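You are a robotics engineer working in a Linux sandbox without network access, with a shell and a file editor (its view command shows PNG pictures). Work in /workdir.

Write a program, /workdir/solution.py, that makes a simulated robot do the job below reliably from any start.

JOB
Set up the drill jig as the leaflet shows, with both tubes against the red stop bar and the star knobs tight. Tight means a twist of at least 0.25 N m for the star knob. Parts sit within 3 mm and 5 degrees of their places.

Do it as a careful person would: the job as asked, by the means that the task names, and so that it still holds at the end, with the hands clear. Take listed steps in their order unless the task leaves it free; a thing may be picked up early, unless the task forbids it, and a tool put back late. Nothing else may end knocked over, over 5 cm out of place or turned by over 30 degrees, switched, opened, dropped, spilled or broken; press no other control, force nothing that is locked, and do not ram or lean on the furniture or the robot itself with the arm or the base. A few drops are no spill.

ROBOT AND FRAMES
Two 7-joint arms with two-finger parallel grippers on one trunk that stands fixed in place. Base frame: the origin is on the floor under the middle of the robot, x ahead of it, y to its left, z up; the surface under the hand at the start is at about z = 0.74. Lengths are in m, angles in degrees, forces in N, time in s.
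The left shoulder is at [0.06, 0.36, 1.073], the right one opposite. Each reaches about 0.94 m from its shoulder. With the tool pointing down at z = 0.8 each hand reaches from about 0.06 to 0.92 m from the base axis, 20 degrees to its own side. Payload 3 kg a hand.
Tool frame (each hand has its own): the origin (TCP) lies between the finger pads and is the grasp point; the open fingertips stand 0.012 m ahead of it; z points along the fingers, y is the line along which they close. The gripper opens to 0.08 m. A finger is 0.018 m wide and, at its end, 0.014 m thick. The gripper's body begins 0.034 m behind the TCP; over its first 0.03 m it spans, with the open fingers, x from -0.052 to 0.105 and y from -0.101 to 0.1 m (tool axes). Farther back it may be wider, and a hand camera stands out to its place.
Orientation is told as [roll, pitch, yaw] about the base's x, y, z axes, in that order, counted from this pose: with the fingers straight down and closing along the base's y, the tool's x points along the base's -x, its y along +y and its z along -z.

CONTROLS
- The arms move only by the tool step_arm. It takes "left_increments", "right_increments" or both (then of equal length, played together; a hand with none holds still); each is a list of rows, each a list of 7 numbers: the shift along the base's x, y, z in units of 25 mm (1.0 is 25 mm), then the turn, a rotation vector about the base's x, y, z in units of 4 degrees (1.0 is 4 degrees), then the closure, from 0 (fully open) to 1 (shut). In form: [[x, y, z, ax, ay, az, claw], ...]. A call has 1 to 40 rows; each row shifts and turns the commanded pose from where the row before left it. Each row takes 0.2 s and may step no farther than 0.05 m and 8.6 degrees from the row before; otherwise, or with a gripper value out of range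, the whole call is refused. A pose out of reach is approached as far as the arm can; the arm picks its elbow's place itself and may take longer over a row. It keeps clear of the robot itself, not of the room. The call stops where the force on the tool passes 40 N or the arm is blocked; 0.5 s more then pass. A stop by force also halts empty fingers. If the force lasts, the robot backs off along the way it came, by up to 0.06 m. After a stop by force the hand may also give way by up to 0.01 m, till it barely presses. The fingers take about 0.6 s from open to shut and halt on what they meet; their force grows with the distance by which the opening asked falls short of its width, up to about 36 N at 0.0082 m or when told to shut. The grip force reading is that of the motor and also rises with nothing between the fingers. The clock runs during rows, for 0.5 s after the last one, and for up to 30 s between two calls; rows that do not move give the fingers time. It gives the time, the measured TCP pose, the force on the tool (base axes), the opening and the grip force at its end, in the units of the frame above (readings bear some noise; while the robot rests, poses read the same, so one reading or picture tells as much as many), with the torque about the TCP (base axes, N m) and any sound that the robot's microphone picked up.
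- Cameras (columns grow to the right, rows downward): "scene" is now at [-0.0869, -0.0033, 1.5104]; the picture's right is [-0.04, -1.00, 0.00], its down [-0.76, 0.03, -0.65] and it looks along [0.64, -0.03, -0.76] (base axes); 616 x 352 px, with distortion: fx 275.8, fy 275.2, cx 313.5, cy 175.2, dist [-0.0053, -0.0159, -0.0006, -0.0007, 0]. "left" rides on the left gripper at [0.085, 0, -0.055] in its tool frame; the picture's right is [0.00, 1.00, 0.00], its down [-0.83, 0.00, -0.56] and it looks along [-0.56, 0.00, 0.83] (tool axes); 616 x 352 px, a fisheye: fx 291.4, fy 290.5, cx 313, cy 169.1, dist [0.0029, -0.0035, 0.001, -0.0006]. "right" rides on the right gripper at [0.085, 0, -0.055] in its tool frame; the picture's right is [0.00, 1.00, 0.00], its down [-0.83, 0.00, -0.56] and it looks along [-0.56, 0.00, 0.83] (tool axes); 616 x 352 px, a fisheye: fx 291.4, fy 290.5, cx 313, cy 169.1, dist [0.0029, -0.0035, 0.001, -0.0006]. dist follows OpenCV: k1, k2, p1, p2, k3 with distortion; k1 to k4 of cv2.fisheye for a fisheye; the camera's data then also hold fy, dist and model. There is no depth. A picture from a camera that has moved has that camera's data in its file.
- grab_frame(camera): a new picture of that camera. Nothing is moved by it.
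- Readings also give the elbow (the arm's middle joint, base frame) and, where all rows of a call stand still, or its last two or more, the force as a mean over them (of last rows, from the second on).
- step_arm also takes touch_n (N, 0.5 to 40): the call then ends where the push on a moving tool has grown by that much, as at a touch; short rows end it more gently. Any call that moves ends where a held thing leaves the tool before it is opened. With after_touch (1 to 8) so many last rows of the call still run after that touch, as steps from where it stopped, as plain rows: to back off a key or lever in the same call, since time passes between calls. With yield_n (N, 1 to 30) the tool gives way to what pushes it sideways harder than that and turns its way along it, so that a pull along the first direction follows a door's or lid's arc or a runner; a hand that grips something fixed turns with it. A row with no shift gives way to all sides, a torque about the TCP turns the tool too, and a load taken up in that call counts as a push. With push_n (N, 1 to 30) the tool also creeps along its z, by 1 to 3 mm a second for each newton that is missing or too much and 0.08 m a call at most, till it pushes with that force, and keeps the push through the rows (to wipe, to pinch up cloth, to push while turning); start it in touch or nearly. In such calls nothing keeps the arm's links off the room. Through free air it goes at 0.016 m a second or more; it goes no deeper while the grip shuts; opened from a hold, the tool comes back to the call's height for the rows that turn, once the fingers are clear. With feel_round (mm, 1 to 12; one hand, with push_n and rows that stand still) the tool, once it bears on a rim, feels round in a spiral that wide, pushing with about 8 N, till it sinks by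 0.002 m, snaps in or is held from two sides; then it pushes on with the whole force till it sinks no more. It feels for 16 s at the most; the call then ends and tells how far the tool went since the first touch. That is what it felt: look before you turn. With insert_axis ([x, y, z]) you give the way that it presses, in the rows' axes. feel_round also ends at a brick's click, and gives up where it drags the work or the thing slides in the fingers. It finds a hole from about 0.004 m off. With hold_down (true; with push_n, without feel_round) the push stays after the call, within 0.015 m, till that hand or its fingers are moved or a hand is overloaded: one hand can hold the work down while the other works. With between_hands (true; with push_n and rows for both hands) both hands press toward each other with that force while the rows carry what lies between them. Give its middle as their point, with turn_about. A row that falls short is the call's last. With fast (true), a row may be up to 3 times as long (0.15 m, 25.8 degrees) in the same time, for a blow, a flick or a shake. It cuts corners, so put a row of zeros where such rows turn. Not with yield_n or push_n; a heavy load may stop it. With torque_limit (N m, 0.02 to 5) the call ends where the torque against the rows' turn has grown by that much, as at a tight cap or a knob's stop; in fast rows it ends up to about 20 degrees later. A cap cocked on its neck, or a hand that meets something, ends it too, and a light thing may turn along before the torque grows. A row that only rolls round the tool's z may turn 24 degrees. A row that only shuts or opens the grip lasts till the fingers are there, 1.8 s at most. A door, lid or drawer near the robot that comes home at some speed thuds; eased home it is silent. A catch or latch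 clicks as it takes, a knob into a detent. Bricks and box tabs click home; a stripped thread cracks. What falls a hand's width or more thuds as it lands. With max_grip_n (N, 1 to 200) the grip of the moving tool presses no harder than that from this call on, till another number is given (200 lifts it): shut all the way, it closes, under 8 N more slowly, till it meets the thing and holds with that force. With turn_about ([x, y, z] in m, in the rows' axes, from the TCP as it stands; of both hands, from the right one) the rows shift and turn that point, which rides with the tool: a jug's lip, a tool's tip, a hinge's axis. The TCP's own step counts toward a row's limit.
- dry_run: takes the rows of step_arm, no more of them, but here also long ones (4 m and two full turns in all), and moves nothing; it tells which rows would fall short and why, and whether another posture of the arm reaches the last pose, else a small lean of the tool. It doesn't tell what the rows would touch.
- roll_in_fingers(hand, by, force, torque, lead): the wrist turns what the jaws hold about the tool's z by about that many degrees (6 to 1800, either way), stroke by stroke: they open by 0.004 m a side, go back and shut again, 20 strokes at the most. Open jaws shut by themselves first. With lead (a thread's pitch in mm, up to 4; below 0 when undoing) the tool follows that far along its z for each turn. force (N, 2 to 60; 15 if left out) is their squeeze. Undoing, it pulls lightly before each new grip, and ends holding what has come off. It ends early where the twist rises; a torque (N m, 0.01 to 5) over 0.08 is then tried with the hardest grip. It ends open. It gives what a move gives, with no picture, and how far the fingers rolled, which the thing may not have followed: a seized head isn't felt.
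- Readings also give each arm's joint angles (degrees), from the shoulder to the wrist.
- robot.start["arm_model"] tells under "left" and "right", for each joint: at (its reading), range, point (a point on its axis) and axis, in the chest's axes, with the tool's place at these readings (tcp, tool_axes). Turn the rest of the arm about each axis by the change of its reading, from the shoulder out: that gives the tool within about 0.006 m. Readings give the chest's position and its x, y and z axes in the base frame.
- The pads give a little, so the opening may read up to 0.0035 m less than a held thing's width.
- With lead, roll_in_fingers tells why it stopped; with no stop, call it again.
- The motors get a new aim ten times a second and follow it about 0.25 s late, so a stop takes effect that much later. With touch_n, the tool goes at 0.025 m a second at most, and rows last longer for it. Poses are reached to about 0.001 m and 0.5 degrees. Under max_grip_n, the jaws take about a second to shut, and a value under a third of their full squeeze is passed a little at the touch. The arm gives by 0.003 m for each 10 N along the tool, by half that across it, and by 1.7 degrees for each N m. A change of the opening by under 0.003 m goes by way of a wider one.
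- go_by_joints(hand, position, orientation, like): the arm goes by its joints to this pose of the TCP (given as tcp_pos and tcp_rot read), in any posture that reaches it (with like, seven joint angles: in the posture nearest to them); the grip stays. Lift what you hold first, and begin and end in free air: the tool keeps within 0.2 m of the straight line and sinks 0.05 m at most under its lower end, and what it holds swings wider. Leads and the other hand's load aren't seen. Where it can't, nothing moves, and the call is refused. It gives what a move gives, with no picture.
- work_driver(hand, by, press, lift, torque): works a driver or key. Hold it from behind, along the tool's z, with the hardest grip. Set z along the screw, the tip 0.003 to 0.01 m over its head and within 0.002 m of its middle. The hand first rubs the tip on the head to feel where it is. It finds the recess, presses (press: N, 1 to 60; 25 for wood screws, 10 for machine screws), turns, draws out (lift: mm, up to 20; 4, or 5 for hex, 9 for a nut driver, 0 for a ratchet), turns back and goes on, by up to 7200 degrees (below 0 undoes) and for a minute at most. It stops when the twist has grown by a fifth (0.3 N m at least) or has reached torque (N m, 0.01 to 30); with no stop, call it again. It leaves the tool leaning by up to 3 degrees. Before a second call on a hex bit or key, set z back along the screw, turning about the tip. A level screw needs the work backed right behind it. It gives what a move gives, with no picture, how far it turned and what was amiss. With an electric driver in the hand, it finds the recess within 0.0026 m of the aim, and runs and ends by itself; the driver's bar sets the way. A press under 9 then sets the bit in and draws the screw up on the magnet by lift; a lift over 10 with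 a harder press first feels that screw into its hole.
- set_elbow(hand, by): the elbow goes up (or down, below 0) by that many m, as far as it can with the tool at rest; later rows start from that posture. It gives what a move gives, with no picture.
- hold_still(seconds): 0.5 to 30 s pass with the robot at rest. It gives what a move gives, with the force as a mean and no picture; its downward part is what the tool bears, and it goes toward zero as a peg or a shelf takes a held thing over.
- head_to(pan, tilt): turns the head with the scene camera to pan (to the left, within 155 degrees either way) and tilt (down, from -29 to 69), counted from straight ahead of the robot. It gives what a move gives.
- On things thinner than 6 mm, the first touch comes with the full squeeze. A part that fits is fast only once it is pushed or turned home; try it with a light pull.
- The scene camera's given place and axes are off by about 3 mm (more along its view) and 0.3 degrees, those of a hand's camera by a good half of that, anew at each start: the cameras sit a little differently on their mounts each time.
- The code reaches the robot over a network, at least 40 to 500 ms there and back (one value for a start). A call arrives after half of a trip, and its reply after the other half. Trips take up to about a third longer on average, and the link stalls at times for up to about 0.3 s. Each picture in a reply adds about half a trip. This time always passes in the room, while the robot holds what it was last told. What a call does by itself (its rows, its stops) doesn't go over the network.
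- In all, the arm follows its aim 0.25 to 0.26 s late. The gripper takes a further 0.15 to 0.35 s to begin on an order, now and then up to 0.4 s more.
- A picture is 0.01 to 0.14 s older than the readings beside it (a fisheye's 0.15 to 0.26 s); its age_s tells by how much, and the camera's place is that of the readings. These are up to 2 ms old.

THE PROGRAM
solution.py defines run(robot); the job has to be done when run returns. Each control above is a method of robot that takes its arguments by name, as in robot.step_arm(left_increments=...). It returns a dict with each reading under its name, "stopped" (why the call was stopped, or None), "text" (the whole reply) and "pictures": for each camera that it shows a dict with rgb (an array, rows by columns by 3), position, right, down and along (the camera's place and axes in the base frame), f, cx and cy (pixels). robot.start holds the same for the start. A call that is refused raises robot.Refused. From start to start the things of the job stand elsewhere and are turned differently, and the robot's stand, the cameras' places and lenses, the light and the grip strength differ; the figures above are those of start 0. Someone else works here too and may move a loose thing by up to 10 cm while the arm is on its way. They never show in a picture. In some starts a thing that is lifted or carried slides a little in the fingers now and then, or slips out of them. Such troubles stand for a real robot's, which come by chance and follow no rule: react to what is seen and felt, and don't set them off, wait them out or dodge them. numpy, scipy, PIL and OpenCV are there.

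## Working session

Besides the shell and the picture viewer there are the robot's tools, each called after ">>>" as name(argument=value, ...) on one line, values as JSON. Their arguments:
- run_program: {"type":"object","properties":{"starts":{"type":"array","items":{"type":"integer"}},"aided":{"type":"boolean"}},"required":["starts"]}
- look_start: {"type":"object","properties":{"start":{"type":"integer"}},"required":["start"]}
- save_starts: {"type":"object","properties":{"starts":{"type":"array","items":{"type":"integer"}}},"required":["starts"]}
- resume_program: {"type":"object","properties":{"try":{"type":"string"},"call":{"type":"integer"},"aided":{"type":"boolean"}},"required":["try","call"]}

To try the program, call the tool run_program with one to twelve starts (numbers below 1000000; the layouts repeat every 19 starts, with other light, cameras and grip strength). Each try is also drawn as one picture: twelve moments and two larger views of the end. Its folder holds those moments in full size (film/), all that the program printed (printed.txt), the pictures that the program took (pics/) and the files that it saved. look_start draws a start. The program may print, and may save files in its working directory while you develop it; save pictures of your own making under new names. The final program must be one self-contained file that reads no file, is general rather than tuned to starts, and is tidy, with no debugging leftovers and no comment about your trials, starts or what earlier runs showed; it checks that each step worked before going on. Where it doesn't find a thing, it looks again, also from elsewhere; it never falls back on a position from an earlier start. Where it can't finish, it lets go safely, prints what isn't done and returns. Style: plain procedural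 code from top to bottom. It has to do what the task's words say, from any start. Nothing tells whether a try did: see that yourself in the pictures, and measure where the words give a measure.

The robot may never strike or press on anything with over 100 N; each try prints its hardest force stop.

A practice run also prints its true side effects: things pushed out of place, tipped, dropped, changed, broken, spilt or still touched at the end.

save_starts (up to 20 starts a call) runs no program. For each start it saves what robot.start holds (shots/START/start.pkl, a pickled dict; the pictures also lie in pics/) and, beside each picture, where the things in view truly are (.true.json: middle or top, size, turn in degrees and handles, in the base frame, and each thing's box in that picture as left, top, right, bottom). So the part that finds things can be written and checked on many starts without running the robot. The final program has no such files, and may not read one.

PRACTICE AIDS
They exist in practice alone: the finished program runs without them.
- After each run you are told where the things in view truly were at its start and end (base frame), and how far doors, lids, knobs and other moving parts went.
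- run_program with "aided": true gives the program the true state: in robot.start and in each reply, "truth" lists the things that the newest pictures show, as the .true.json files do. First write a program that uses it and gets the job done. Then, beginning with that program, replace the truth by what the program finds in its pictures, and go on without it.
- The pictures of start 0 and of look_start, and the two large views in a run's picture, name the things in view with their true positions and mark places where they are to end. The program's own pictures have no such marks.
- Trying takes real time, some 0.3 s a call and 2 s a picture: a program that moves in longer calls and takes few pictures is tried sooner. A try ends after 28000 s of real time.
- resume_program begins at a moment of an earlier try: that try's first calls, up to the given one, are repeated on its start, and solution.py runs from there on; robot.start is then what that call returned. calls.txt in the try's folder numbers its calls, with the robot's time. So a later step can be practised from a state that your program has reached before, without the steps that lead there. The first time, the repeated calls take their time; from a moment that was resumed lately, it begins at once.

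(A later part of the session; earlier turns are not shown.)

```bash
cd /workdir && cat src/30_arm.py src/35_find.py
```

```text
# ---------------------------------------------------------------------------- readings and simple moves

def order(control, **arguments):
    """Calls one of the robot's controls and keeps its readings."""
    reply = getattr(world["robot"], control)(**arguments)
    if "left_tcp_pos" in reply:
        world["reading"] = reply
    return reply


def tool_pose(hand):
    pose = shift(*world["reading"][hand + "_tcp_pos"])
    pose[:3, :3] = Rotation.from_euler("xyz", world["reading"][hand + "_tcp_rot"], degrees=True).as_matrix()
    return world["bias"][hand] @ pose @ DOWN


def opening(hand):
    return world["reading"][hand + "_opening"]


def joints(hand):
    return np.array(world["reading"][hand + "_joint angles"])


def take_picture(camera):
    return develop(order("grab_frame", camera=camera)["pictures"][camera], camera)


def row(hand, move=(0, 0, 0), rotation=(0, 0, 0)):
    return [float(v) for v in (*np.divide(move, 0.025), *np.divide(rotation, 4), world["claw"][hand])]


def rows_through(hand, poses, stride=0.04):
    rows, here = [], tool_pose(hand)
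    for pose in poses:
        move, rotation = pose[:3, 3] - here[:3, 3], turn_between(here, pose)
        count = max(1, math.ceil(length(move) / stride), math.ceil(length(rotation) / 8))
        rows += [row(hand, move / count, rotation / count)] * count
        here = pose
    return rows


def play(hand, rows, **options):
    """Runs the rows; returns why they were stopped, or None."""
    for first in range(0, len(rows), 40):
        stopped = order("step_arm", **{hand + "_increments": rows[first:first + 40]}, **options)["stopped"]
        if stopped:
            return stopped
    return None


def arrived(hand, pose, within=6 * MM):
    here = tool_pose(hand)
    return length(here[:3, 3] - pose[:3, 3]) < within and length(turn_between(here, pose)) < 3


def glide(hand, *poses, stride=0.04, rest=0, **options):
    """Moves in straight lines through the poses; tells whether the last one was reached."""
    stopped = play(hand, rows_through(hand, poses, stride) + [row(hand)] * rest, **options)
    return not stopped and arrived(hand, poses[-1])


def settle(hand, pose, within=0.6 * MM, tries=5):
    """Takes out the millimetre or two by which a move misses its aim."""
    for _ in range(tries):
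        here = tool_pose(hand)
        miss, twist = pose[:3, 3] - here[:3, 3], turn_between(here, pose)
        if length(miss[:2]) < within and abs(miss[2]) < 2 * within and length(twist) < 0.6:
            break
        if length(miss) > 0.01 or length(twist) > 5 or play(hand, [row(hand, 0.7 * miss, 0.7 * twist)]):
            break


def set_opening(hand, width):
    world["claw"][hand] = float(np.clip(1 - width / 0.08, 0, 1))
    if abs(opening(hand) - width) > MM:
        play(hand, [row(hand)] * 2)


def in_reach(hand, *poses):
    rows, here = [], tool_pose(hand)
    for pose in poses:
        rows.append(row(hand, pose[:3, 3] - here[:3, 3], turn_between(here, pose)))
        here = pose
    try:
        return "every row is in reach" in order("dry_run", **{hand + "_increments": rows})
    except world["robot"].Refused:
        return False


# ---------------------------------------------------------------------------- the arm's postures

def arm_chain(hand, angles):
    """For rows of joint angles: the tool's axes and place, and each joint's axis and place."""
    arm = world["arms"][hand]
    rotation, offset = np.tile(np.eye(3), (len(angles), 1, 1)), np.zeros((len(angles), 3)) + world["chest"]
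    axes, points = [], []
    for axis, point, change in zip(unit(np.array(arm["axis"])), arm["point"], np.radians(angles - arm["at"]).T):
        axes.append(rotation @ axis)
        points.append(rotation @ point + offset)
        cross = np.cross(np.eye(3), axis)
        rotation = rotation @ (np.eye(3) + np.sin(change)[:, None, None] * cross
                               + (1 - np.cos(change))[:, None, None] * (cross @ cross))
        offset = points[-1] - rotation @ point
    return (rotation @ np.transpose(arm["tool_axes"]), rotation @ arm["tcp"] + offset,
            np.stack(axes, 1), np.stack(points, 1))


def reach_from(hand, poses, angles):
    """Bends each row of joint angles toward its pose; returns them and what they miss in metres."""
    low, high = np.transpose(world["arms"][hand]["range"])
    angles, misses = angles.copy(), np.ones(len(angles))
    for _ in range(30):
        busy = misses > 0.2 * MM
        if not busy.any():
            break
        rotation, place, axes, points = arm_chain(hand, angles[busy])
        twist = Rotation.from_matrix(poses[busy, :3, :3] @ rotation.transpose(0, 2, 1)).as_rotvec()
        miss = np.c_[poses[busy, :3, 3] - place, 0.2 * twist]
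        gains = np.concatenate([np.cross(axes, place[:, None] - points), 0.2 * axes], 2)
        gains *= np.where((angles[busy] <= low + 3) | (angles[busy] >= high - 3), 0.2, 1)[..., None]
        step = gains @ np.linalg.solve(gains.transpose(0, 2, 1) @ gains + 2e-4 * np.eye(6), miss[..., None])
        step = np.degrees(step[..., 0])
        step /= np.maximum(1, np.abs(step).max(1, keepdims=True) / 25)
        angles[busy], misses[busy] = np.clip(angles[busy] + step, low + 3, high - 3), np.linalg.norm(miss, axis=1)
    return angles, misses


def postures(hand, poses):
    """The easiest joint angles for each pose, and their strain (infinite when out of reach)."""
    poses = np.array(poses)
    arm = world["arms"][hand]
    low, high = np.transpose(arm["range"])
    shoulder = np.array(arm["point"][0]) + world["chest"]
    away = poses[:, :3, 3] - shoulder
    bearing = np.degrees(np.arctan2(away[:, 1], away[:, 0])) * arm["axis"][0][2]
    seeds = []
    for swing in (0, -50, 50):
        seed = np.tile([0.0, 15, swing, 125, 0, 40, (low[6] + high[6]) / 2], (len(poses), 1))
        seed[:, 0] = bearing - swing
        rotation, _, axes, _ = arm_chain(hand, seed)
        twist = Rotation.from_matrix(poses[:, :3, :3] @ rotation.transpose(0, 2, 1)).as_rotvec(degrees=True)
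        seed[:, 6] = np.clip(seed[:, 6] + np.sum(twist * axes[:, 6], 1), low[6] + 10, high[6] - 10)
        seeds.append(seed)
    angles, miss = reach_from(hand, np.tile(poses, (len(seeds), 1, 1)), np.vstack(seeds))
    rotation, place, _, points = arm_chain(hand, angles)
    room = np.minimum(angles - low, high - angles)
    stretch = np.linalg.norm(points[:, 4] - shoulder, axis=1)
    strain = (3 * (ramp(room, 25, 3) ** 2).sum(1) + 3 * ramp(stretch, 0.69, 0.72) ** 2
              + (angles[:, 2] / 70) ** 2 + (angles[:, 4] / 80) ** 2)
    wrist_room = np.minimum(*[room_under(p, world["maps"][-1]) for p in (points[:, 4], (points[:, 4] + points[:, 3]) / 2)])
    strain[(miss > MM) | (stretch > 0.714) | (wrist_room < 0.07)] = np.inf
    strain, angles = strain.reshape(len(seeds), -1), angles.reshape(len(seeds), -1, 7)
    best, each = strain.argmin(0), np.arange(len(poses))
    return angles[best, each], strain[best, each]


def swing_to(hand, pose, like):
    """Goes to the pose by the joints, in a posture like the given one."""
    angles = reach_from(hand, pose[None], like[None])[0][0]
    aim = inverse(world["bias"][hand]) @ pose @ DOWN
    try:
        order("go_by_joints", hand=hand, position=aim[:3, 3].tolist(), like=angles.tolist(),
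              orientation=Rotation.from_matrix(aim[:3, :3]).as_euler("xyz", degrees=True).tolist())
    except world["robot"].Refused:
        return False
    return arrived(hand, pose)


def staging(pose, height):
    """The pose raised to the height and drawn back from the leaflet, where the hand can swing freely."""
    x, y, z = pose[:3, 3]
    return placed_at(pose, (min(x, world["plate"][0, 3] + 0.04), y, max(z, height)))


def withdraw(hand, height):
    here = tool_pose(hand)
    stage = staging(here, height)
    if not arrived(hand, stage):
        glide(hand, placed_at(here, (*here[:2, 3], stage[2, 3])), stage)


def go_to(hand, pose, like=None):
    """Takes the hand to the pose by a way above everything on the bench."""
    if like is None:
        angles, strain = postures(hand, [pose])
        if not np.isfinite(strain[0]):
            return False
        like = angles[0]
    make_way(hand)
    height = world["table"] + 0.2
    withdraw(hand, height)
    stage = staging(pose, height)
    return swing_to(hand, stage, like) and glide(hand, placed_at(pose, (*pose[:2, 3], stage[2, 3])), pose, rest=3)


def park(hand):
    home = placed_at(DOWN, (0.42, 0.5 * SIDE[hand], 1.06))
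    if not arrived(hand, home, 0.03):
        withdraw(hand, world["table"] + 0.24)
        if not swing_to(hand, home, postures(hand, [home])[0][0]):
            glide(hand, home)


def make_way(hand):
    park("right" if hand == "left" else "left")


def viewing(place, distance, attitude):
    """The tool pose with that attitude whose camera looks at the place from the distance."""
    return placed_at(attitude, place - attitude[:3, :3] @ (CAMERA_PLACE + distance * CAMERA_VIEW))


def look_at(hand, place, distance, attitude):
    """A picture of the place, in a list, with the tool as near to the attitude as reach and room allow."""
    outward = heading(place - np.array(world["arms"][hand]["point"][0]) - world["chest"])
    poses, costs = [], []
    set_opening(hand, 0.08)
    for lean, yaw, nearer in itertools.product((0, 12, 24, 36, -12), (0, -25, 25, -60, 60, -110, 110, 180), (1, 0.85)):
        leaning = turn("z", outward) @ turn("y", -lean) @ turn("z", yaw - outward) @ attitude
        poses.append(viewing(place, distance * nearer, leaning))
        costs.append(abs(lean) / 20 + math.sqrt(abs(yaw) / 30) + 5 * (1 - nearer))
    angles, strain = postures(hand, poses)
    costs = costs + strain + [np.inf if clearance(pose, opening(hand), world["maps"]) < 8 else 0 for pose in poses]
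    for i in np.argsort(costs)[:3]:
        if np.isfinite(costs[i]) and go_to(hand, poses[i], angles[i]):
            return [take_picture(hand)]
    return []


# ---------------------------------------------------------------------------- finding things

LEAST_SCORE = {"stop bar": 0.5, "strap": 0.5, "tube": 0.6, "star knob": 0.52, "saddle": 0.48,
               "brass bush": 0.4, "black bush": 0.52}
SEATED_SCORE = dict(LEAST_SCORE, **{"saddle": 0.35, "star knob": 0.35, "tube": 0.45, "black bush": 0.42})


def grid(reach, step, heights=(0,)):
    span = np.arange(-reach, reach + step / 2, step)
    return np.array(list(itertools.product(span, span, heights))) * MM


def footprint(solids, pose, half):
    """The solids seen from above, on a square of cells round the origin."""
    cells = np.zeros((2 * half + 1,) * 2, np.float32)
    for solid in solids:
        outline = np.round((apply(pose, solid["corners"])[:, 1::-1] / CELL + half) * 8).astype(np.int32)
        cv2.fillConvexPoly(cells, cv2.convexHull(outline), 1.0, shift=3)
    return cells


def top_view(pictures, material, height, area):
    """Colour and edges of all pictures, merged on a level plane over an area (two corners)."""
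    xs, ys = (np.arange(low, high, CELL, dtype=np.float32) for low, high in zip(*area))
    total, weights = np.zeros((len(xs), len(ys), 3), np.float32), np.full((len(xs), len(ys), 1), 1e-4, np.float32)
    for picture in pictures:
        eye = picture["pose"][:3, 3]
        span = 1.5 * (eye[2] - height)
        rows, columns = (slice(*np.searchsorted(v, (c - span, c + span))) for v, c in zip((xs, ys), eye))
        plane = np.stack(np.broadcast_arrays(xs[rows, None], ys[columns], height), -1)
        if min(plane.shape) < 3:
            continue
        pixels = project(picture, plane)
        weight = (sample(picture["free"], pixels) > 0.99) * ((eye[2] - height) / np.sum((plane - eye) ** 2, -1)) ** 4
        weight = cv2.erode(weight.astype(np.float32), np.ones((3, 3)))[..., None]
        total[rows, columns] += weight * np.dstack([sample(colour_map(picture, material), pixels),
                                                    edge_map(0.5 * sample(picture["tone"], pixels))])
        weights[rows, columns] += weight
    return total / weights


def spot(pictures, form, material, height, yaws, area, count):
    """Rough poses of a shape from its outline seen from above: the best few, as (score, x, y, height, yaw)."""
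    half = math.ceil(form["radius"] / CELL) + 6
    view = top_view(pictures, material, height, area)
    found = []
    for yaw in yaws:
        face = footprint(form["solids"], turn("z", yaw) @ shift(*-form["middle"]), half)
        ring = cv2.dilate(face, np.ones((9, 9))) - cv2.dilate(face, np.ones((3, 3)))
        edges = edge_map(20 * face[..., None].repeat(3, 2))
        inner, outer, *lines = (
            cv2.filter2D(view[..., layer], -1, kernel, borderType=cv2.BORDER_REPLICATE) for layer, kernel in
            ((0, face / face.sum()), (0, ring / ring.sum()), (1, edges[..., 0]), (2, edges[..., 1])))
        score = inner * (1 - 0.7 * outer + (2 if half > 40 else 0.5) * sum(lines) / np.hypot(*edges.T).sum())
        for i, j in np.argwhere((score > 0.15) & (score >= cv2.dilate(score, np.ones((7, 7))))):
            found.append((float(score[i, j]), area[0][0] + i * CELL, area[0][1] + j * CELL, height, yaw))
    best = []
    for item in sorted(found, reverse=True):
        if len(best) < count and all(math.dist(item[1:3], other[1:3]) > 0.016 for other in best):
            best.append(item)
    return best


def best_views(pictures, place, count=3):
    """The pictures that show the place largest and free of the hand, and a weight for each."""
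    around = place + np.array([(0, 0, 0), (1, 0, 0), (-1, 0, 0), (0, 1, 0), (0, -1, 0)]) * 0.015
    weights = []
    for picture in pictures:
        away = picture["pose"][:3, 3] - place
        weights.append(sample(picture["free"], project(picture, around)).mean() ** 2 * away[2] / length(away) ** 3)
    chosen = [i for i in np.argsort(weights)[::-1][:count] if weights[i] > 0.15 * max(weights)]
    return [pictures[i] for i in chosen], np.array([weights[i] for i in chosen])


def agreement(views, form, pose, material, offsets=np.zeros((1, 3)), cover=()):
    """How well the shape, at each offset from the pose, agrees with the weighted pictures: up to about 1."""
    total, weights = np.zeros(len(offsets)), 1e-6
    for picture, weight in zip(*views):
        edge, inner, outer, share = likeness(picture, form, pose, material, offsets, cover)
        total += weight * share * (0.7 * edge + 0.45 * (inner - 0.6 * outer)) * ramp(inner, -0.1, 0.35)
        weights += weight * np.maximum(share, 0.4)
    return total / weights


def bench_area():
    middle = world["plate"][:2, 3]
    return middle - (0.25, 0.595), middle + (0.3, 0.595)


def overlap(kind, pose, things):
    """Whether a part at this pose would take up the same room as one of the things."""
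    for thing in things:
        for (a, pose_a), (b, pose_b) in itertools.permutations(((kind, pose), (thing["kind"], thing["pose"]))):
            core = SHAPES[a]["middle"] + 0.7 * (SHAPES[a]["points"] - SHAPES[a]["middle"])
            if inside(SHAPES[b]["solids"], apply(inverse(pose_b) @ pose_a, core)).mean() > 0.12:
                return True
    return False


def find_fixture(pictures, kind, area):
    """Finds something that stands on the bench roughly square to the robot, and adds it to the things."""
    form, material = SHAPES[kind], MATERIALS[kind]
    outline = LEAFLET_FOOT if kind == "leaflet" else form
    level = world["table"] + np.ptp(outline["solids"][0]["corners"][:, 2])
    best = (0.35, None)
    for _, x, y, _, yaw in spot(pictures, outline, material, level, range(-20, 21, 2), area, 8):
        pose = shift(x, y, world["table"] - form["corners"][:, 2].min()) @ turn("z", yaw) @ shift(*-outline["middle"][:2])
        if not overlap(kind, pose, world["things"]):
            views = best_views(pictures, pose[:3, 3], 4)
            pose = align(views[0], form, pose, (10, 10, 0, 0, 0, 3))
            best = max(best, (agreement(views, form, pose, material)[0], pose), key=lambda item: item[0])
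    if best[1] is not None:
        world["things"].append({"kind": kind, "pose": best[1], "state": "fixed"})
    return best[1]


def floor_heights(place):
    """The heights of the topmost level faces at the place on which something can stand."""
    heights = {world["table"]}
    for thing in world["things"]:
        if thing["state"] == "fixed" and thing["kind"] != "leaflet":
            local = apply(inverse(thing["pose"]), np.r_[place[:2], 0])[:2]
            for solid in SHAPES[thing["kind"]]["solids"]:
                low, high = solid["corners"].min(0), solid["corners"].max(0)
                if min(high[:2] - low[:2]) > 0.03 and all((local > low[:2]) & (local < high[:2])):
                    heights.add(thing["pose"][2, 3] + high[2])
    return sorted(heights)[-2:]


def cover_near(things, place):
    """The parts close enough to the place to hide some of it."""
    return [(SHAPES[thing["kind"]], thing["pose"]) for thing in things if thing["state"] != "fixed"
            and length(thing["pose"][:2, 3] - place[:2]) < SHAPES[thing["kind"]]["radius"] + 0.04]


def fit_part(pictures, kind, x, y, cover):
    """The best pose of a part near a spot, in whichever way it may lie, with its score."""
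    form, material = SHAPES[kind], MATERIALS[kind]
    offsets = grid(6, 1.5) if form["radius"] < 0.03 else grid(9, 1.8)
    views = best_views(pictures, np.array([x, y, world["table"] + 0.015]))
    found = []
    for lie, (rest, repeat) in enumerate(LIES[kind]):
        guesses = []
        for floor, yaw in itertools.product(floor_heights((x, y)), range(0, repeat, 10 if lie == 0 else 20)):
            pose = shift(x, y, floor) @ turn("z", yaw) @ rest
            scores = agreement((views[0][:2], views[1][:2]), form, pose, material, offsets, cover)
            guesses.append((scores.max(), shift(*offsets[scores.argmax()]) @ pose))
        for _, pose in sorted(guesses, key=lambda guess: -guess[0])[:2]:
            pose = align(views[0], form, pose, (4, 4, 0, 0, 0, 10), (4, 3, 2, 2), cover=cover)
            found.append((agreement(views, form, pose, material, cover=cover)[0] - 0.03 * bool(lie), pose))
    return max(found, key=lambda item: item[0])


def fit_tube(pictures, x, y, z, yaw):
    """The best pose of a tube near a rough one, level or with one end raised, with its score."""
    form = SHAPES["tube"]
    views = best_views(pictures, np.array([x, y, z]), 5)
    found = []
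    for slope in (0, -10, 10):
        pose = shift(x, y, z) @ turn("z", yaw) @ turn("x", slope)
        offsets = np.array(list(itertools.product(range(-6, 7, 2), range(-16, 17, 2), range(-8, 13, 4)))) * MM
        offsets = offsets @ pose[:3, :3].T
        pose = shift(*offsets[agreement(views, form, pose, "steel", offsets).argmax()]) @ pose
        pose = align(views[0], form, pose, (5, 10, 8, 6, 0, 4), (5, 4, 3, 2, 2), pose[:3, :3])
        found.append((agreement(views, form, pose, "steel")[0], pose))
    return max(found, key=lambda item: item[0])


def doubt(kind, pose):
    """What speaks against a part's being there: the times that it was not found there from close by."""
    return 0.2 * sum(what == kind and length(place - middle_of(kind, pose)) < 0.012 for what, place in world["misses"])


def find_parts(pictures, kind, count, area, others):
    """Up to so many parts of a kind in the area, apart from the other things."""
    form, material = SHAPES[kind], MATERIALS[kind]
    rest, repeat = LIES[kind][0]
    heights = (0.013, 0.028) if kind == "tube" else (0.7 * form["corners"][:, 2].max(),)
    spots = [item for height in heights for item in
             spot(pictures, form, material, world["table"] + height, range(0, repeat, 4 if kind == "tube" else 12), area, 40)]
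    found = []
    for _, x, y, z, yaw in sorted(spots, reverse=True):
        rough = shift(x, y, z if kind == "tube" else floor_heights((x, y))[-1]) @ turn("z", yaw) @ rest
        if len(found) < count + 6 and not overlap(kind, rough, others):
            found.append(fit_tube(pictures, x, y, z, yaw) if kind == "tube" else
                         fit_part(pictures, kind, x, y, cover_near(others, (x, y))))
    chosen = []
    for score, pose in sorted(found, key=lambda item: doubt(kind, item[1]) - item[0]):
        on_bench = all((pose[:2, 3] > bench_area()[0]) & (pose[:2, 3] < bench_area()[1]))
        if score > LEAST_SCORE[kind] and on_bench and len(chosen) < count and not overlap(kind, pose, others + chosen):
            chosen.append({"kind": kind, "pose": pose, "state": "loose"})
    return chosen


def best_fit(pictures, kind, poses, offsets, spread, cover):
    """The pose that fits close pictures best, beginning from each of the poses at each offset; and its score."""
    form, views = SHAPES[kind], (pictures, np.ones(len(pictures)))
    material = MATERIALS[kind] if MATERIALS[kind] in ("red", "blue", "brass") else "not wood"
    scores = np.array([agreement(views, form, pose, material, offsets, cover) for pose in poses])
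    i, j = np.unravel_index(scores.argmax(), scores.shape)
    pose = align(pictures, form, shift(*offsets[j]) @ poses[i], spread, cover=cover)
    return pose, agreement(views, form, pose, material, cover=cover)[0]


def refit(pictures, thing):
    """A part's pose fitted afresh to close pictures, and its score. From a single one, its height is kept."""
    kind, pose = thing["kind"], thing["pose"]
    yaws = (0, -5, 5, -10, 10)
    if kind in ROUND and abs(pose[2, 2]) > 0.9:
        yaws = range(0, LIES[kind][0][1], 10)
    spread = (3, 3, 3 * (len(pictures) > 1), 0, 0, 5 * (len(yaws) > 1))
    return best_fit(pictures, kind, [turned(kind, pose, yaw) for yaw in yaws], grid(4, 1), spread,
                    cover_near(without(thing), pose[:3, 3]))


def in_seat(kind, pose, seat):
    """Whether a part sits in its seat. A tube may yet be short of the bar, and a knob high on its stud."""
    x, y, z = np.abs(apply(inverse(seat), pose[:3, 3])) / (1, 6 if kind == "tube" else 1, 5 if kind == "star knob" else 1)
    axis = 2 if kind in ROUND else 1
    askew_by = angle(pose[:3, axis], seat[:3, axis])
    upright = kind == "tube" or pose[2, 2] > 0.99
    return max(math.hypot(x, y), z) < 2.5 * MM and min(askew_by, 180 - askew_by) < 5 and upright
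```

```bash
cd /workdir && cat src/40_setup.py src/50_plan.py
```

```text
# ---------------------------------------------------------------------------- the plate and the cameras

def find_plate():
    """Finds the plate and the leaflet behind it with the head's camera, turning the head if need be."""
    for pan, tilt in ((None, None), (0, 48), (0, 60), (25, 48), (-25, 48), (0, 36)):
        if pan is not None:
            order("head_to", pan=pan, tilt=tilt)
        pictures = [take_picture("scene")]
        world["things"] = []
        plate = find_fixture(pictures, "plate", ((0.2, -0.5), (1.0, 0.5)))
        if plate is not None:
            world["plate"] = plate
            if find_fixture(pictures, "leaflet", bench_area()) is not None:
                return True
    return False


def fit_mount(hand, pictures, plate, rise):
    """Fits the plate's pose and the camera's seat on the hand together; the plate may rise by so many mm."""
    total = np.zeros(12)
    for reach in (8, 6, 4, 3, 2, 2, 1.5):
        rows, misses, trusts = [], [], []
        for picture in pictures:
            points, gains, offset, trust = edge_equations(picture, PLATE, plate, reach, ())
            rows.append(np.c_[motion_gains(points, gains, plate[:3, 3], np.eye(3)),
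                              -motion_gains(points, gains, picture["pose"][:3, 3], picture["pose"][:3, :3])])
            misses.append(offset)
            trusts.append(trust)
        step = solve(np.vstack(rows), np.concatenate(misses), np.concatenate(trusts), reach,
                     (20, 20, rise, 0.1, 0.1, 5, 2, 2, 2, 0.1, 0.1, 0.1), total)
        total += step
        plate = moved(plate, plate[:3, 3], np.eye(3), step[:6])
        world["mount"][hand] = world["mount"][hand] @ shift(*step[6:9] * MM) @ spin(np.radians(step[9:]))
        for picture in pictures:
            picture["pose"] = picture["given"] @ world["mount"][hand]
    return plate


def feel_plate(hand, plate):
    """The height of the plate's face as the shut fingertips feel it, or None."""
    spots = [plate @ shift(x, y, FINGERTIP + 0.01) @ turn("z", yaw) @ DOWN for x, y, yaw in
             ((-0.045, 0, 0), (0, 0.125, 90), (0, 0.125, -90), (0, -0.125, 90), (0, -0.125, -90))]
    angles, strain = postures(hand, spots)
    strain += [np.inf if clearance(spot, 0, world["maps"]) < 8 else 0 for spot in spots]
    set_opening(hand, 0)
    height, best = None, strain.argmin()
    if np.isfinite(strain[best]) and go_to(hand, spots[best], angles[best]):
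        if play(hand, [row(hand, (0, 0, -0.8 * MM))] * 24, touch_n=4):
            height = tool_pose(hand)[2, 3] - FINGERTIP
        glide(hand, shift(z=0.09) @ spots[best])
    set_opening(hand, 0.08)
    return height


def calibrate(hand):
    """Looks at the plate from all sides and feels it, to learn where it is and how the camera sits."""
    plate, pictures = world["plate"], []
    for yaw, pitch in ((0, 25), (-90, -5), (-170, 5), (70, 15)):
        pictures += look_at(hand, plate[:3, 3], 0.245, turn("z", yaw * SIDE[hand]) @ turn("y", pitch) @ DOWN)
    if len(pictures) < 3:
        return None
    views, offsets = (pictures, np.ones(len(pictures))), grid(20, 2)
    plate = shift(*offsets[agreement(views, PLATE, plate, "grey", offsets).argmax()]) @ plate
    plate = fit_mount(hand, pictures, plate, 10)
    height = feel_plate(hand, plate)
    if height is not None and abs(height - plate[2, 3]) < 0.008:
        plate = fit_mount(hand, pictures, placed_at(plate, (*plate[:2, 3], height)), 0)
    return plate if agreement(views, PLATE, plate, "grey")[0] > 0.4 else None


def calibrate_hands():
    """Calibrates both hands; the left one's view of the plate sets the frame that both then work in."""
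    for hand in HANDS:
        plate = calibrate(hand)
        if plate is None:
            plate = calibrate(hand)
        if plate is None:
            return False
        if hand == "left":
            world["plate"] = world["things"][0]["pose"] = plate
            world["table"] = plate[2, 3] - PLATE_THICKNESS * MM
        else:
            world["bias"][hand] = shift(*(world["plate"][:3, 3] - plate[:3, 3]))
        world["maps"] = height_maps(world["things"])
    return True


# ---------------------------------------------------------------------------- surveying the bench

def survey(aside=0.0):
    """Pictures from above of the whole bench; aside shifts the viewpoints for a second opinion."""
    pictures = []
    for hand in sorted(HANDS, key=lambda hand: tool_pose(hand)[2, 3]):
        for x, y in ((-0.14, 0.1), (0.02, 0.13), (0.17, 0.12), (0.17, 0.38), (0.02, 0.41), (-0.14, 0.38)):
            place = np.r_[world["plate"][:2, 3] + (x + aside, (y + aside) * SIDE[hand]), world["table"]]
            pictures += look_at(hand, place, 0.3, turn("y", 25) @ DOWN)
    return pictures


def parts(state, kind=None):
    return [thing for thing in world["things"] if thing["state"] == state and kind in (None, thing["kind"])]


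def without(thing):
    return [other for other in world["things"] if other is not thing]


def missing_parts():
    return {kind: count - len(parts("loose", kind) + parts("fitted", kind)) for kind, count in COUNTS.items()
            if count > len(parts("loose", kind) + parts("fitted", kind))}


def take_stock():
    """Finds the racks and every loose part afresh, looking again from elsewhere while one is missing."""
    pictures = []
    for aside in (0, -0.06, 0.05):
        pictures += survey(aside)
        if not pictures:
            continue
        for kind in ("small rack", "tube rack"):
            if not parts("fixed", kind):
                find_fixture(pictures, kind, bench_area())
        leaflet = parts("fixed", "leaflet")[0]
        views, _ = best_views(pictures, leaflet["pose"][:3, 3], 5)
        leaflet["pose"] = align(views, LEAFLET, leaflet["pose"], (10, 10, 0, 0, 0, 2), (10, 6, 4, 3, 2))
        world["things"] = parts("fixed") + parts("fitted")
        for kind, count in missing_parts().items():
            world["things"] += find_parts(pictures, kind, count, bench_area(), world["things"])
        world["maps"] = height_maps(world["things"])
        if not missing_parts():
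            break


def find_again(thing, seat):
    """Looks for a part that isn't where it was thought to be: in its seat, round about, and then all over."""
    kind, place = thing["kind"], middle_of(thing["kind"], thing["pose"])
    hand = "left" if place[1] > 0 else "right"
    place = np.r_[min(place[0], world["plate"][0, 3] + 0.17), place[1], world["table"] + 0.02]
    pictures = [picture for yaw in (45, -45, 0) for picture in
                look_at(hand, place, 0.26, turn("z", yaw) @ turn("y", 15 if yaw else 35) @ DOWN)]
    world["things"] = without(thing)
    if pictures and length(place[:2] - seat[:2, 3]) < 0.1:
        pose, score = refit(pictures, {"kind": kind, "pose": seat})
        if score > SEATED_SCORE[kind] and in_seat(kind, pose, seat):
            world["things"].append({"kind": kind, "pose": pose, "state": "loose"})
            return
    if pictures:
        found = find_parts(pictures, kind, 1, (place[:2] - 0.2, place[:2] + 0.2), world["things"])
        world["things"] += [part for part in found if doubt(kind, part["pose"]) < 0.3]
    world["maps"] = height_maps(world["things"])
    if kind in missing_parts():
        take_stock()


# ---------------------------------------------------------------------------- choosing a grasp

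# Ways to grip a part, best first: the axis along which the fingers close, the part's width there,
# and where on the part the middle of the pads may go (x, y, z).
BUSH_GRIPS = (("x", 18.4, [(0, y, z) for y in (0, -4, 4) for z in (21.3, 18, 24.5, 14)]),
              ("x", 11.6, [(0, y, -0.5) for y in (0, -4, 4)] + [(0, 0, 2)]), ("z", 23, [(0, y, 11.5) for y in (0, -4, 4)]))
GRIPS = {"saddle": (("x", 24, [(0, 0, 13), (0, 0, 16)]),
                    ("y", 30, [(0, 0, 21.5), (0, 0, 26), (4, 0, 22), (-4, 0, 22)])),
         "stop bar": (("x", 16, [(0, y, 37.5) for y in (0, -10, 10, -25, 25)] + [(0, 0, 43)]),),
         "tube": (("x", 25, [(0, y, z) for z in (0, 3) for y in (0, -20, 20, -40, 40)]),),
         "strap": (("x", 26, [(0, y, z) for z in (10.5, 13.5) for y in (0, -12, 12, -24, 24)]),),
         "black bush": BUSH_GRIPS, "brass bush": BUSH_GRIPS,
         "star knob": (("x", 35, [(0, 0, 31), (0, 0, 35), (0, 0, 27)]),)}
CLOSING = {"x": np.eye(4), "y": turn("z", 90), "z": turn("y", 90) @ turn("x", 90)}
TILTS = sorted({*range(0, 360, 15), 5, 10, 22, 338, 350, 355})
PART_POINTS = {kind: skin(SHAPES[kind]["solids"], 5) for kind in COUNTS}
RELEASE_GAP = 0.0035


def grasps(kind, every):
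    """Tool poses in the part's frame, each with a name, the width held and a cost: the plain one, or every one."""
    found = []
    for rank, (axis, width, places) in enumerate(GRIPS[kind]):
        for place, tilt in itertools.product(places, TILTS):
            pose = shift(*np.multiply(place, MM)) @ CLOSING[axis] @ turn("x", tilt) @ shift(z=PAD_CENTRE)
            cost = rank + 0.3 * (place != places[0]) + math.dist(place, places[0]) / 20 + 0.7 * bool(tilt)
            found.append(((rank, place, tilt), pose @ turn("z", 90) @ DOWN, width * MM, cost))
    return found if every else found[:1]


def alike(kind, pose):
    """The poses that the part cannot be told from; of round parts, some that suit a grasp."""
    if kind == "tube":
        level = pose @ turn("y", math.degrees(math.atan2(pose[2, 0], pose[2, 2])))
        level = level if level[2, 2] > 0.5 else pose
        return [level @ turn("z", yaw) @ turn("y", roll) for yaw in (0, 180) for roll in (0, -15, 15, -30, 30)]
    if kind in ROUND and abs(pose[2, 2]) < 0.9:
        level = pose @ turn("z", math.degrees(math.atan2(-pose[2, 0], pose[2, 1])))
        return [level @ turn("z", yaw + roll) for yaw in (0, 180) for roll in (0, -15, 15)]
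    return [pose @ turn("z", yaw) for yaw in range(0, 360, 15 if kind in ROUND else 180)]


def has_room(kind, pose, maps):
    return room_under(apply(pose, PART_POINTS[kind]), maps[1]).min() > -3 * MM


def askew(kind, pose, maps):
    """The poses into which a long part is swung when the fingers close on it at a slant."""
    poses = []
    for sign in (1, -1) if kind in ("saddle", "stop bar", "strap") else ():
        for degrees in range(10, 51, 10):
            if not has_room(kind, turned(kind, pose, sign * degrees), maps):
                break
            poses += alike(kind, turned(kind, pose, sign * degrees))
    return poses


def approach_width(tool, width, maps, maps_without):
    """The opening with which to come down on a part that stands in the first maps, and the clearance."""
    best = (-1, width)
    shut = min(8, clearance(tool, width, maps_without))
    for wider in np.minimum(0.08, width + np.array([20, 14, 9, 30, 42, 56]) * MM):
        if best[0] < shut:
            best = max(best, (min(shut, clearance(tool, wider, maps)), wider), key=lambda item: item[0])
    return best[::-1]


def holds(poses, choices, maps_without, maps=None):
    """For each hand and grasp, the cheapest way to hold a part at one of the poses.

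    With maps that hold the part too, it is to be picked up there; otherwise it is to be let go there.
    """
    options = []
    for pose, (name, grasp, width, cost) in itertools.product(poses, choices):
        tool = pose @ grasp
        if tool[2, 2] > -0.25 or abs(tool[2, 1]) > 0.6:
            continue
        if maps is None:
            wider, clear = width + 2 * RELEASE_GAP, clearance(tool, width + 2 * RELEASE_GAP, maps_without)
        else:
            wider, clear = approach_width(tool, width, maps, maps_without)
        if clear >= 2:
            cost += 4 * ramp(clear, 8, 0) ** 2 + angle(tool[:3, 2], (0, 0, -1)) / 40 + 20 * ramp(wider - width, 0.02, 1)
            options.append({"name": name, "tool": tool, "part": pose, "grasp": grasp, "width": width,
                            "opening": wider, "cost": cost})
    best = {}
    for hand in HANDS if options else ():
        tools = np.array([option["tool"] for option in options])
        rough = np.round(np.c_[tools[:, :3, 3] / 0.02, tools[:, :3, :2].reshape(-1, 6) / 0.05])
        _, first, which = np.unique(rough, axis=0, return_index=True, return_inverse=True)
        angles, strain = postures(hand, tools[first])
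        strain += [trouble(hand, tool) for tool in tools[first]]
        for option, i in zip(options, which.ravel()):
            cost = option["cost"] + strain[i]
            if cost < best.get((hand, *option["name"]), {"cost": 30})["cost"]:
                best[(hand, *option["name"])] = dict(option, hand=hand, angles=angles[i], cost=cost)
    return best


def trouble(hand, tool):
    """The cost of reaching across to the other arm's side, and of having failed at such a pose before."""
    cost = 25 * ramp(-SIDE[hand] * tool[1, 3], 0.1, 0.4) ** 2
    for who, pose in world["failures"]:
        if who == hand and length(pose[:3, 3] - tool[:3, 3]) < 0.03:
            cost += 1 + 3 * (length(turn_between(pose, tool)) < 25)
    return cost


def pair_up(picks, puts, extra=0.0):
    """The cheapest way to pick and put with one hand and one grasp, as (cost, pick, put)."""
    pairs = [(picks[key]["cost"] + puts[key]["cost"] + extra, picks[key], puts[key]) for key in picks if key in puts]
    return min(pairs, key=lambda pair: pair[0], default=(np.inf, None, None))


def free_spots(kind, maps):
    """A place on the bare bench for each hand, in easy reach and far from other things."""
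    room = cv2.distanceTransform((maps[0] < world["table"] + MM).astype(np.uint8), cv2.DIST_L2, 5) * CELL
    places = places_of(np.dstack(np.indices(room.shape)))
    room = np.minimum(room, np.minimum(places - bench_area()[0], bench_area()[1] - places).min(-1))
    spots = []
    for hand in HANDS:
        far = np.linalg.norm(places - (0.52, 0.2 * SIDE[hand]), axis=-1)
        merit = np.minimum(room, SHAPES[kind]["radius"] + 0.06) - 0.2 * far - (room < SHAPES[kind]["radius"] + 0.01)
        spots.append(shift(*places[np.unravel_index(merit.argmax(), merit.shape)], world["table"]))
    return spots


def resting_holds(kind, choices, maps):
    """The ways to set a part down at a free spot: for each, which way up it lies and the holds there."""
    return [(lie, holds(alike(kind, spot @ turn("z", yaw) @ rest)[::3 if kind in ROUND else 1], choices, maps))
            for spot in free_spots(kind, maps) for lie, (rest, repeat) in enumerate(LIES[kind])
            for yaw in range(0, repeat, 60)]


def with_slack(stop):
    """More holds for laying a part on its side: it drops flat when it is let go somewhat tilted."""
    more = {}
    for slack in (30, -30, 15, -15, 0):
        for (*name, tilt), hold in stop.items():
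            more[(*name, (tilt + slack) % 360)] = dict(hold, cost=hold["cost"] + abs(slack) / 10)
    return more


def ways_to_move(thing, goal, every, detours):
    """Moves for a loose part, as (cost, thing, pick, put, whether that is its goal).

    On a detour the part is set down at a free spot, perhaps another way up, to be gripped afresh.
    """
    kind, maps = thing["kind"], height_maps(without(thing))
    choices = grasps(kind, every)
    picks = holds(alike(kind, thing["pose"]), choices, maps, world["maps"])
    puts = holds(alike(kind, goal), choices, maps)
    if kind == "star knob":
        puts = {key: put for key, put in puts.items() if key[-1] == 0}
    found = [] if thing.get("leaning") else [pair_up(picks, puts) + (True,)]
    if detours:
        slanting = holds(askew(kind, thing["pose"], maps), choices, maps, world["maps"])
        stops = resting_holds(kind, choices, maps)
        drops = [with_slack(stop) if lie == 1 else stop for lie, stop in stops]
        onward = [pair_up(stop, puts)[0] for _, stop in stops]
        for _ in range(2):
            onward = [min([direct] + [pair_up(stop, drop, 4 + rest)[0] for drop, rest in zip(drops, onward)])
                      for (_, stop), direct in zip(stops, onward)]
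        for drop, rest in zip(drops, onward):
            found += [pair_up(picks, drop, 6 + rest) + (False,), pair_up(slanting, drop, 8 + rest) + (False,)]
    return [(cost, thing, pick, put, last) for cost, pick, put, last in found if np.isfinite(cost)]


def ways_to_grip(thing, others):
    """Every hold with which the part can be lifted from among the other things."""
    kind, maps = thing["kind"], height_maps(others)
    poses = alike(kind, thing["pose"]) + askew(kind, thing["pose"], maps)
    return holds(poses, grasps(kind, True), maps, height_maps(others + [thing]))


def ways_aside(thing, extra=0.0):
    """Moves that take a loose part to a free spot."""
    picks = ways_to_grip(thing, without(thing))
    stops = resting_holds(thing["kind"], grasps(thing["kind"], True), world["maps"]) if picks else ()
    pairs = [pair_up(picks, stop, extra + 2 * lie) for lie, stop in stops]
    return [(cost, thing, pick, put, False) for cost, pick, put in pairs if pick]


def cheapest(moves):
    return min(moves, key=lambda move: move[0], default=None)


def plan(kind, goal):
    """The next move toward getting a part of this kind to the goal, or None."""
    world["maps"] = height_maps(world["things"])
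    found = []
    for every, detours, good in ((False, False, 3), (True, False, 10), (True, True, np.inf)):
        for thing in parts("loose", kind):
            if not any(move[0] < min(good, 1.5 + 2 * every) for move in found):
                found += ways_to_move(thing, goal, every, detours)
        if any(move[0] < good for move in found):
            return cheapest(found)
    for thing, other in itertools.product(parts("loose", kind), parts("loose")):
        gap = length(other["pose"][:2, 3] - thing["pose"][:2, 3]) - SHAPES[other["kind"]]["radius"]
        if other["kind"] != kind and gap < 0.11:
            found += ways_aside(other, 200 * gap)
    return cheapest(found)
```

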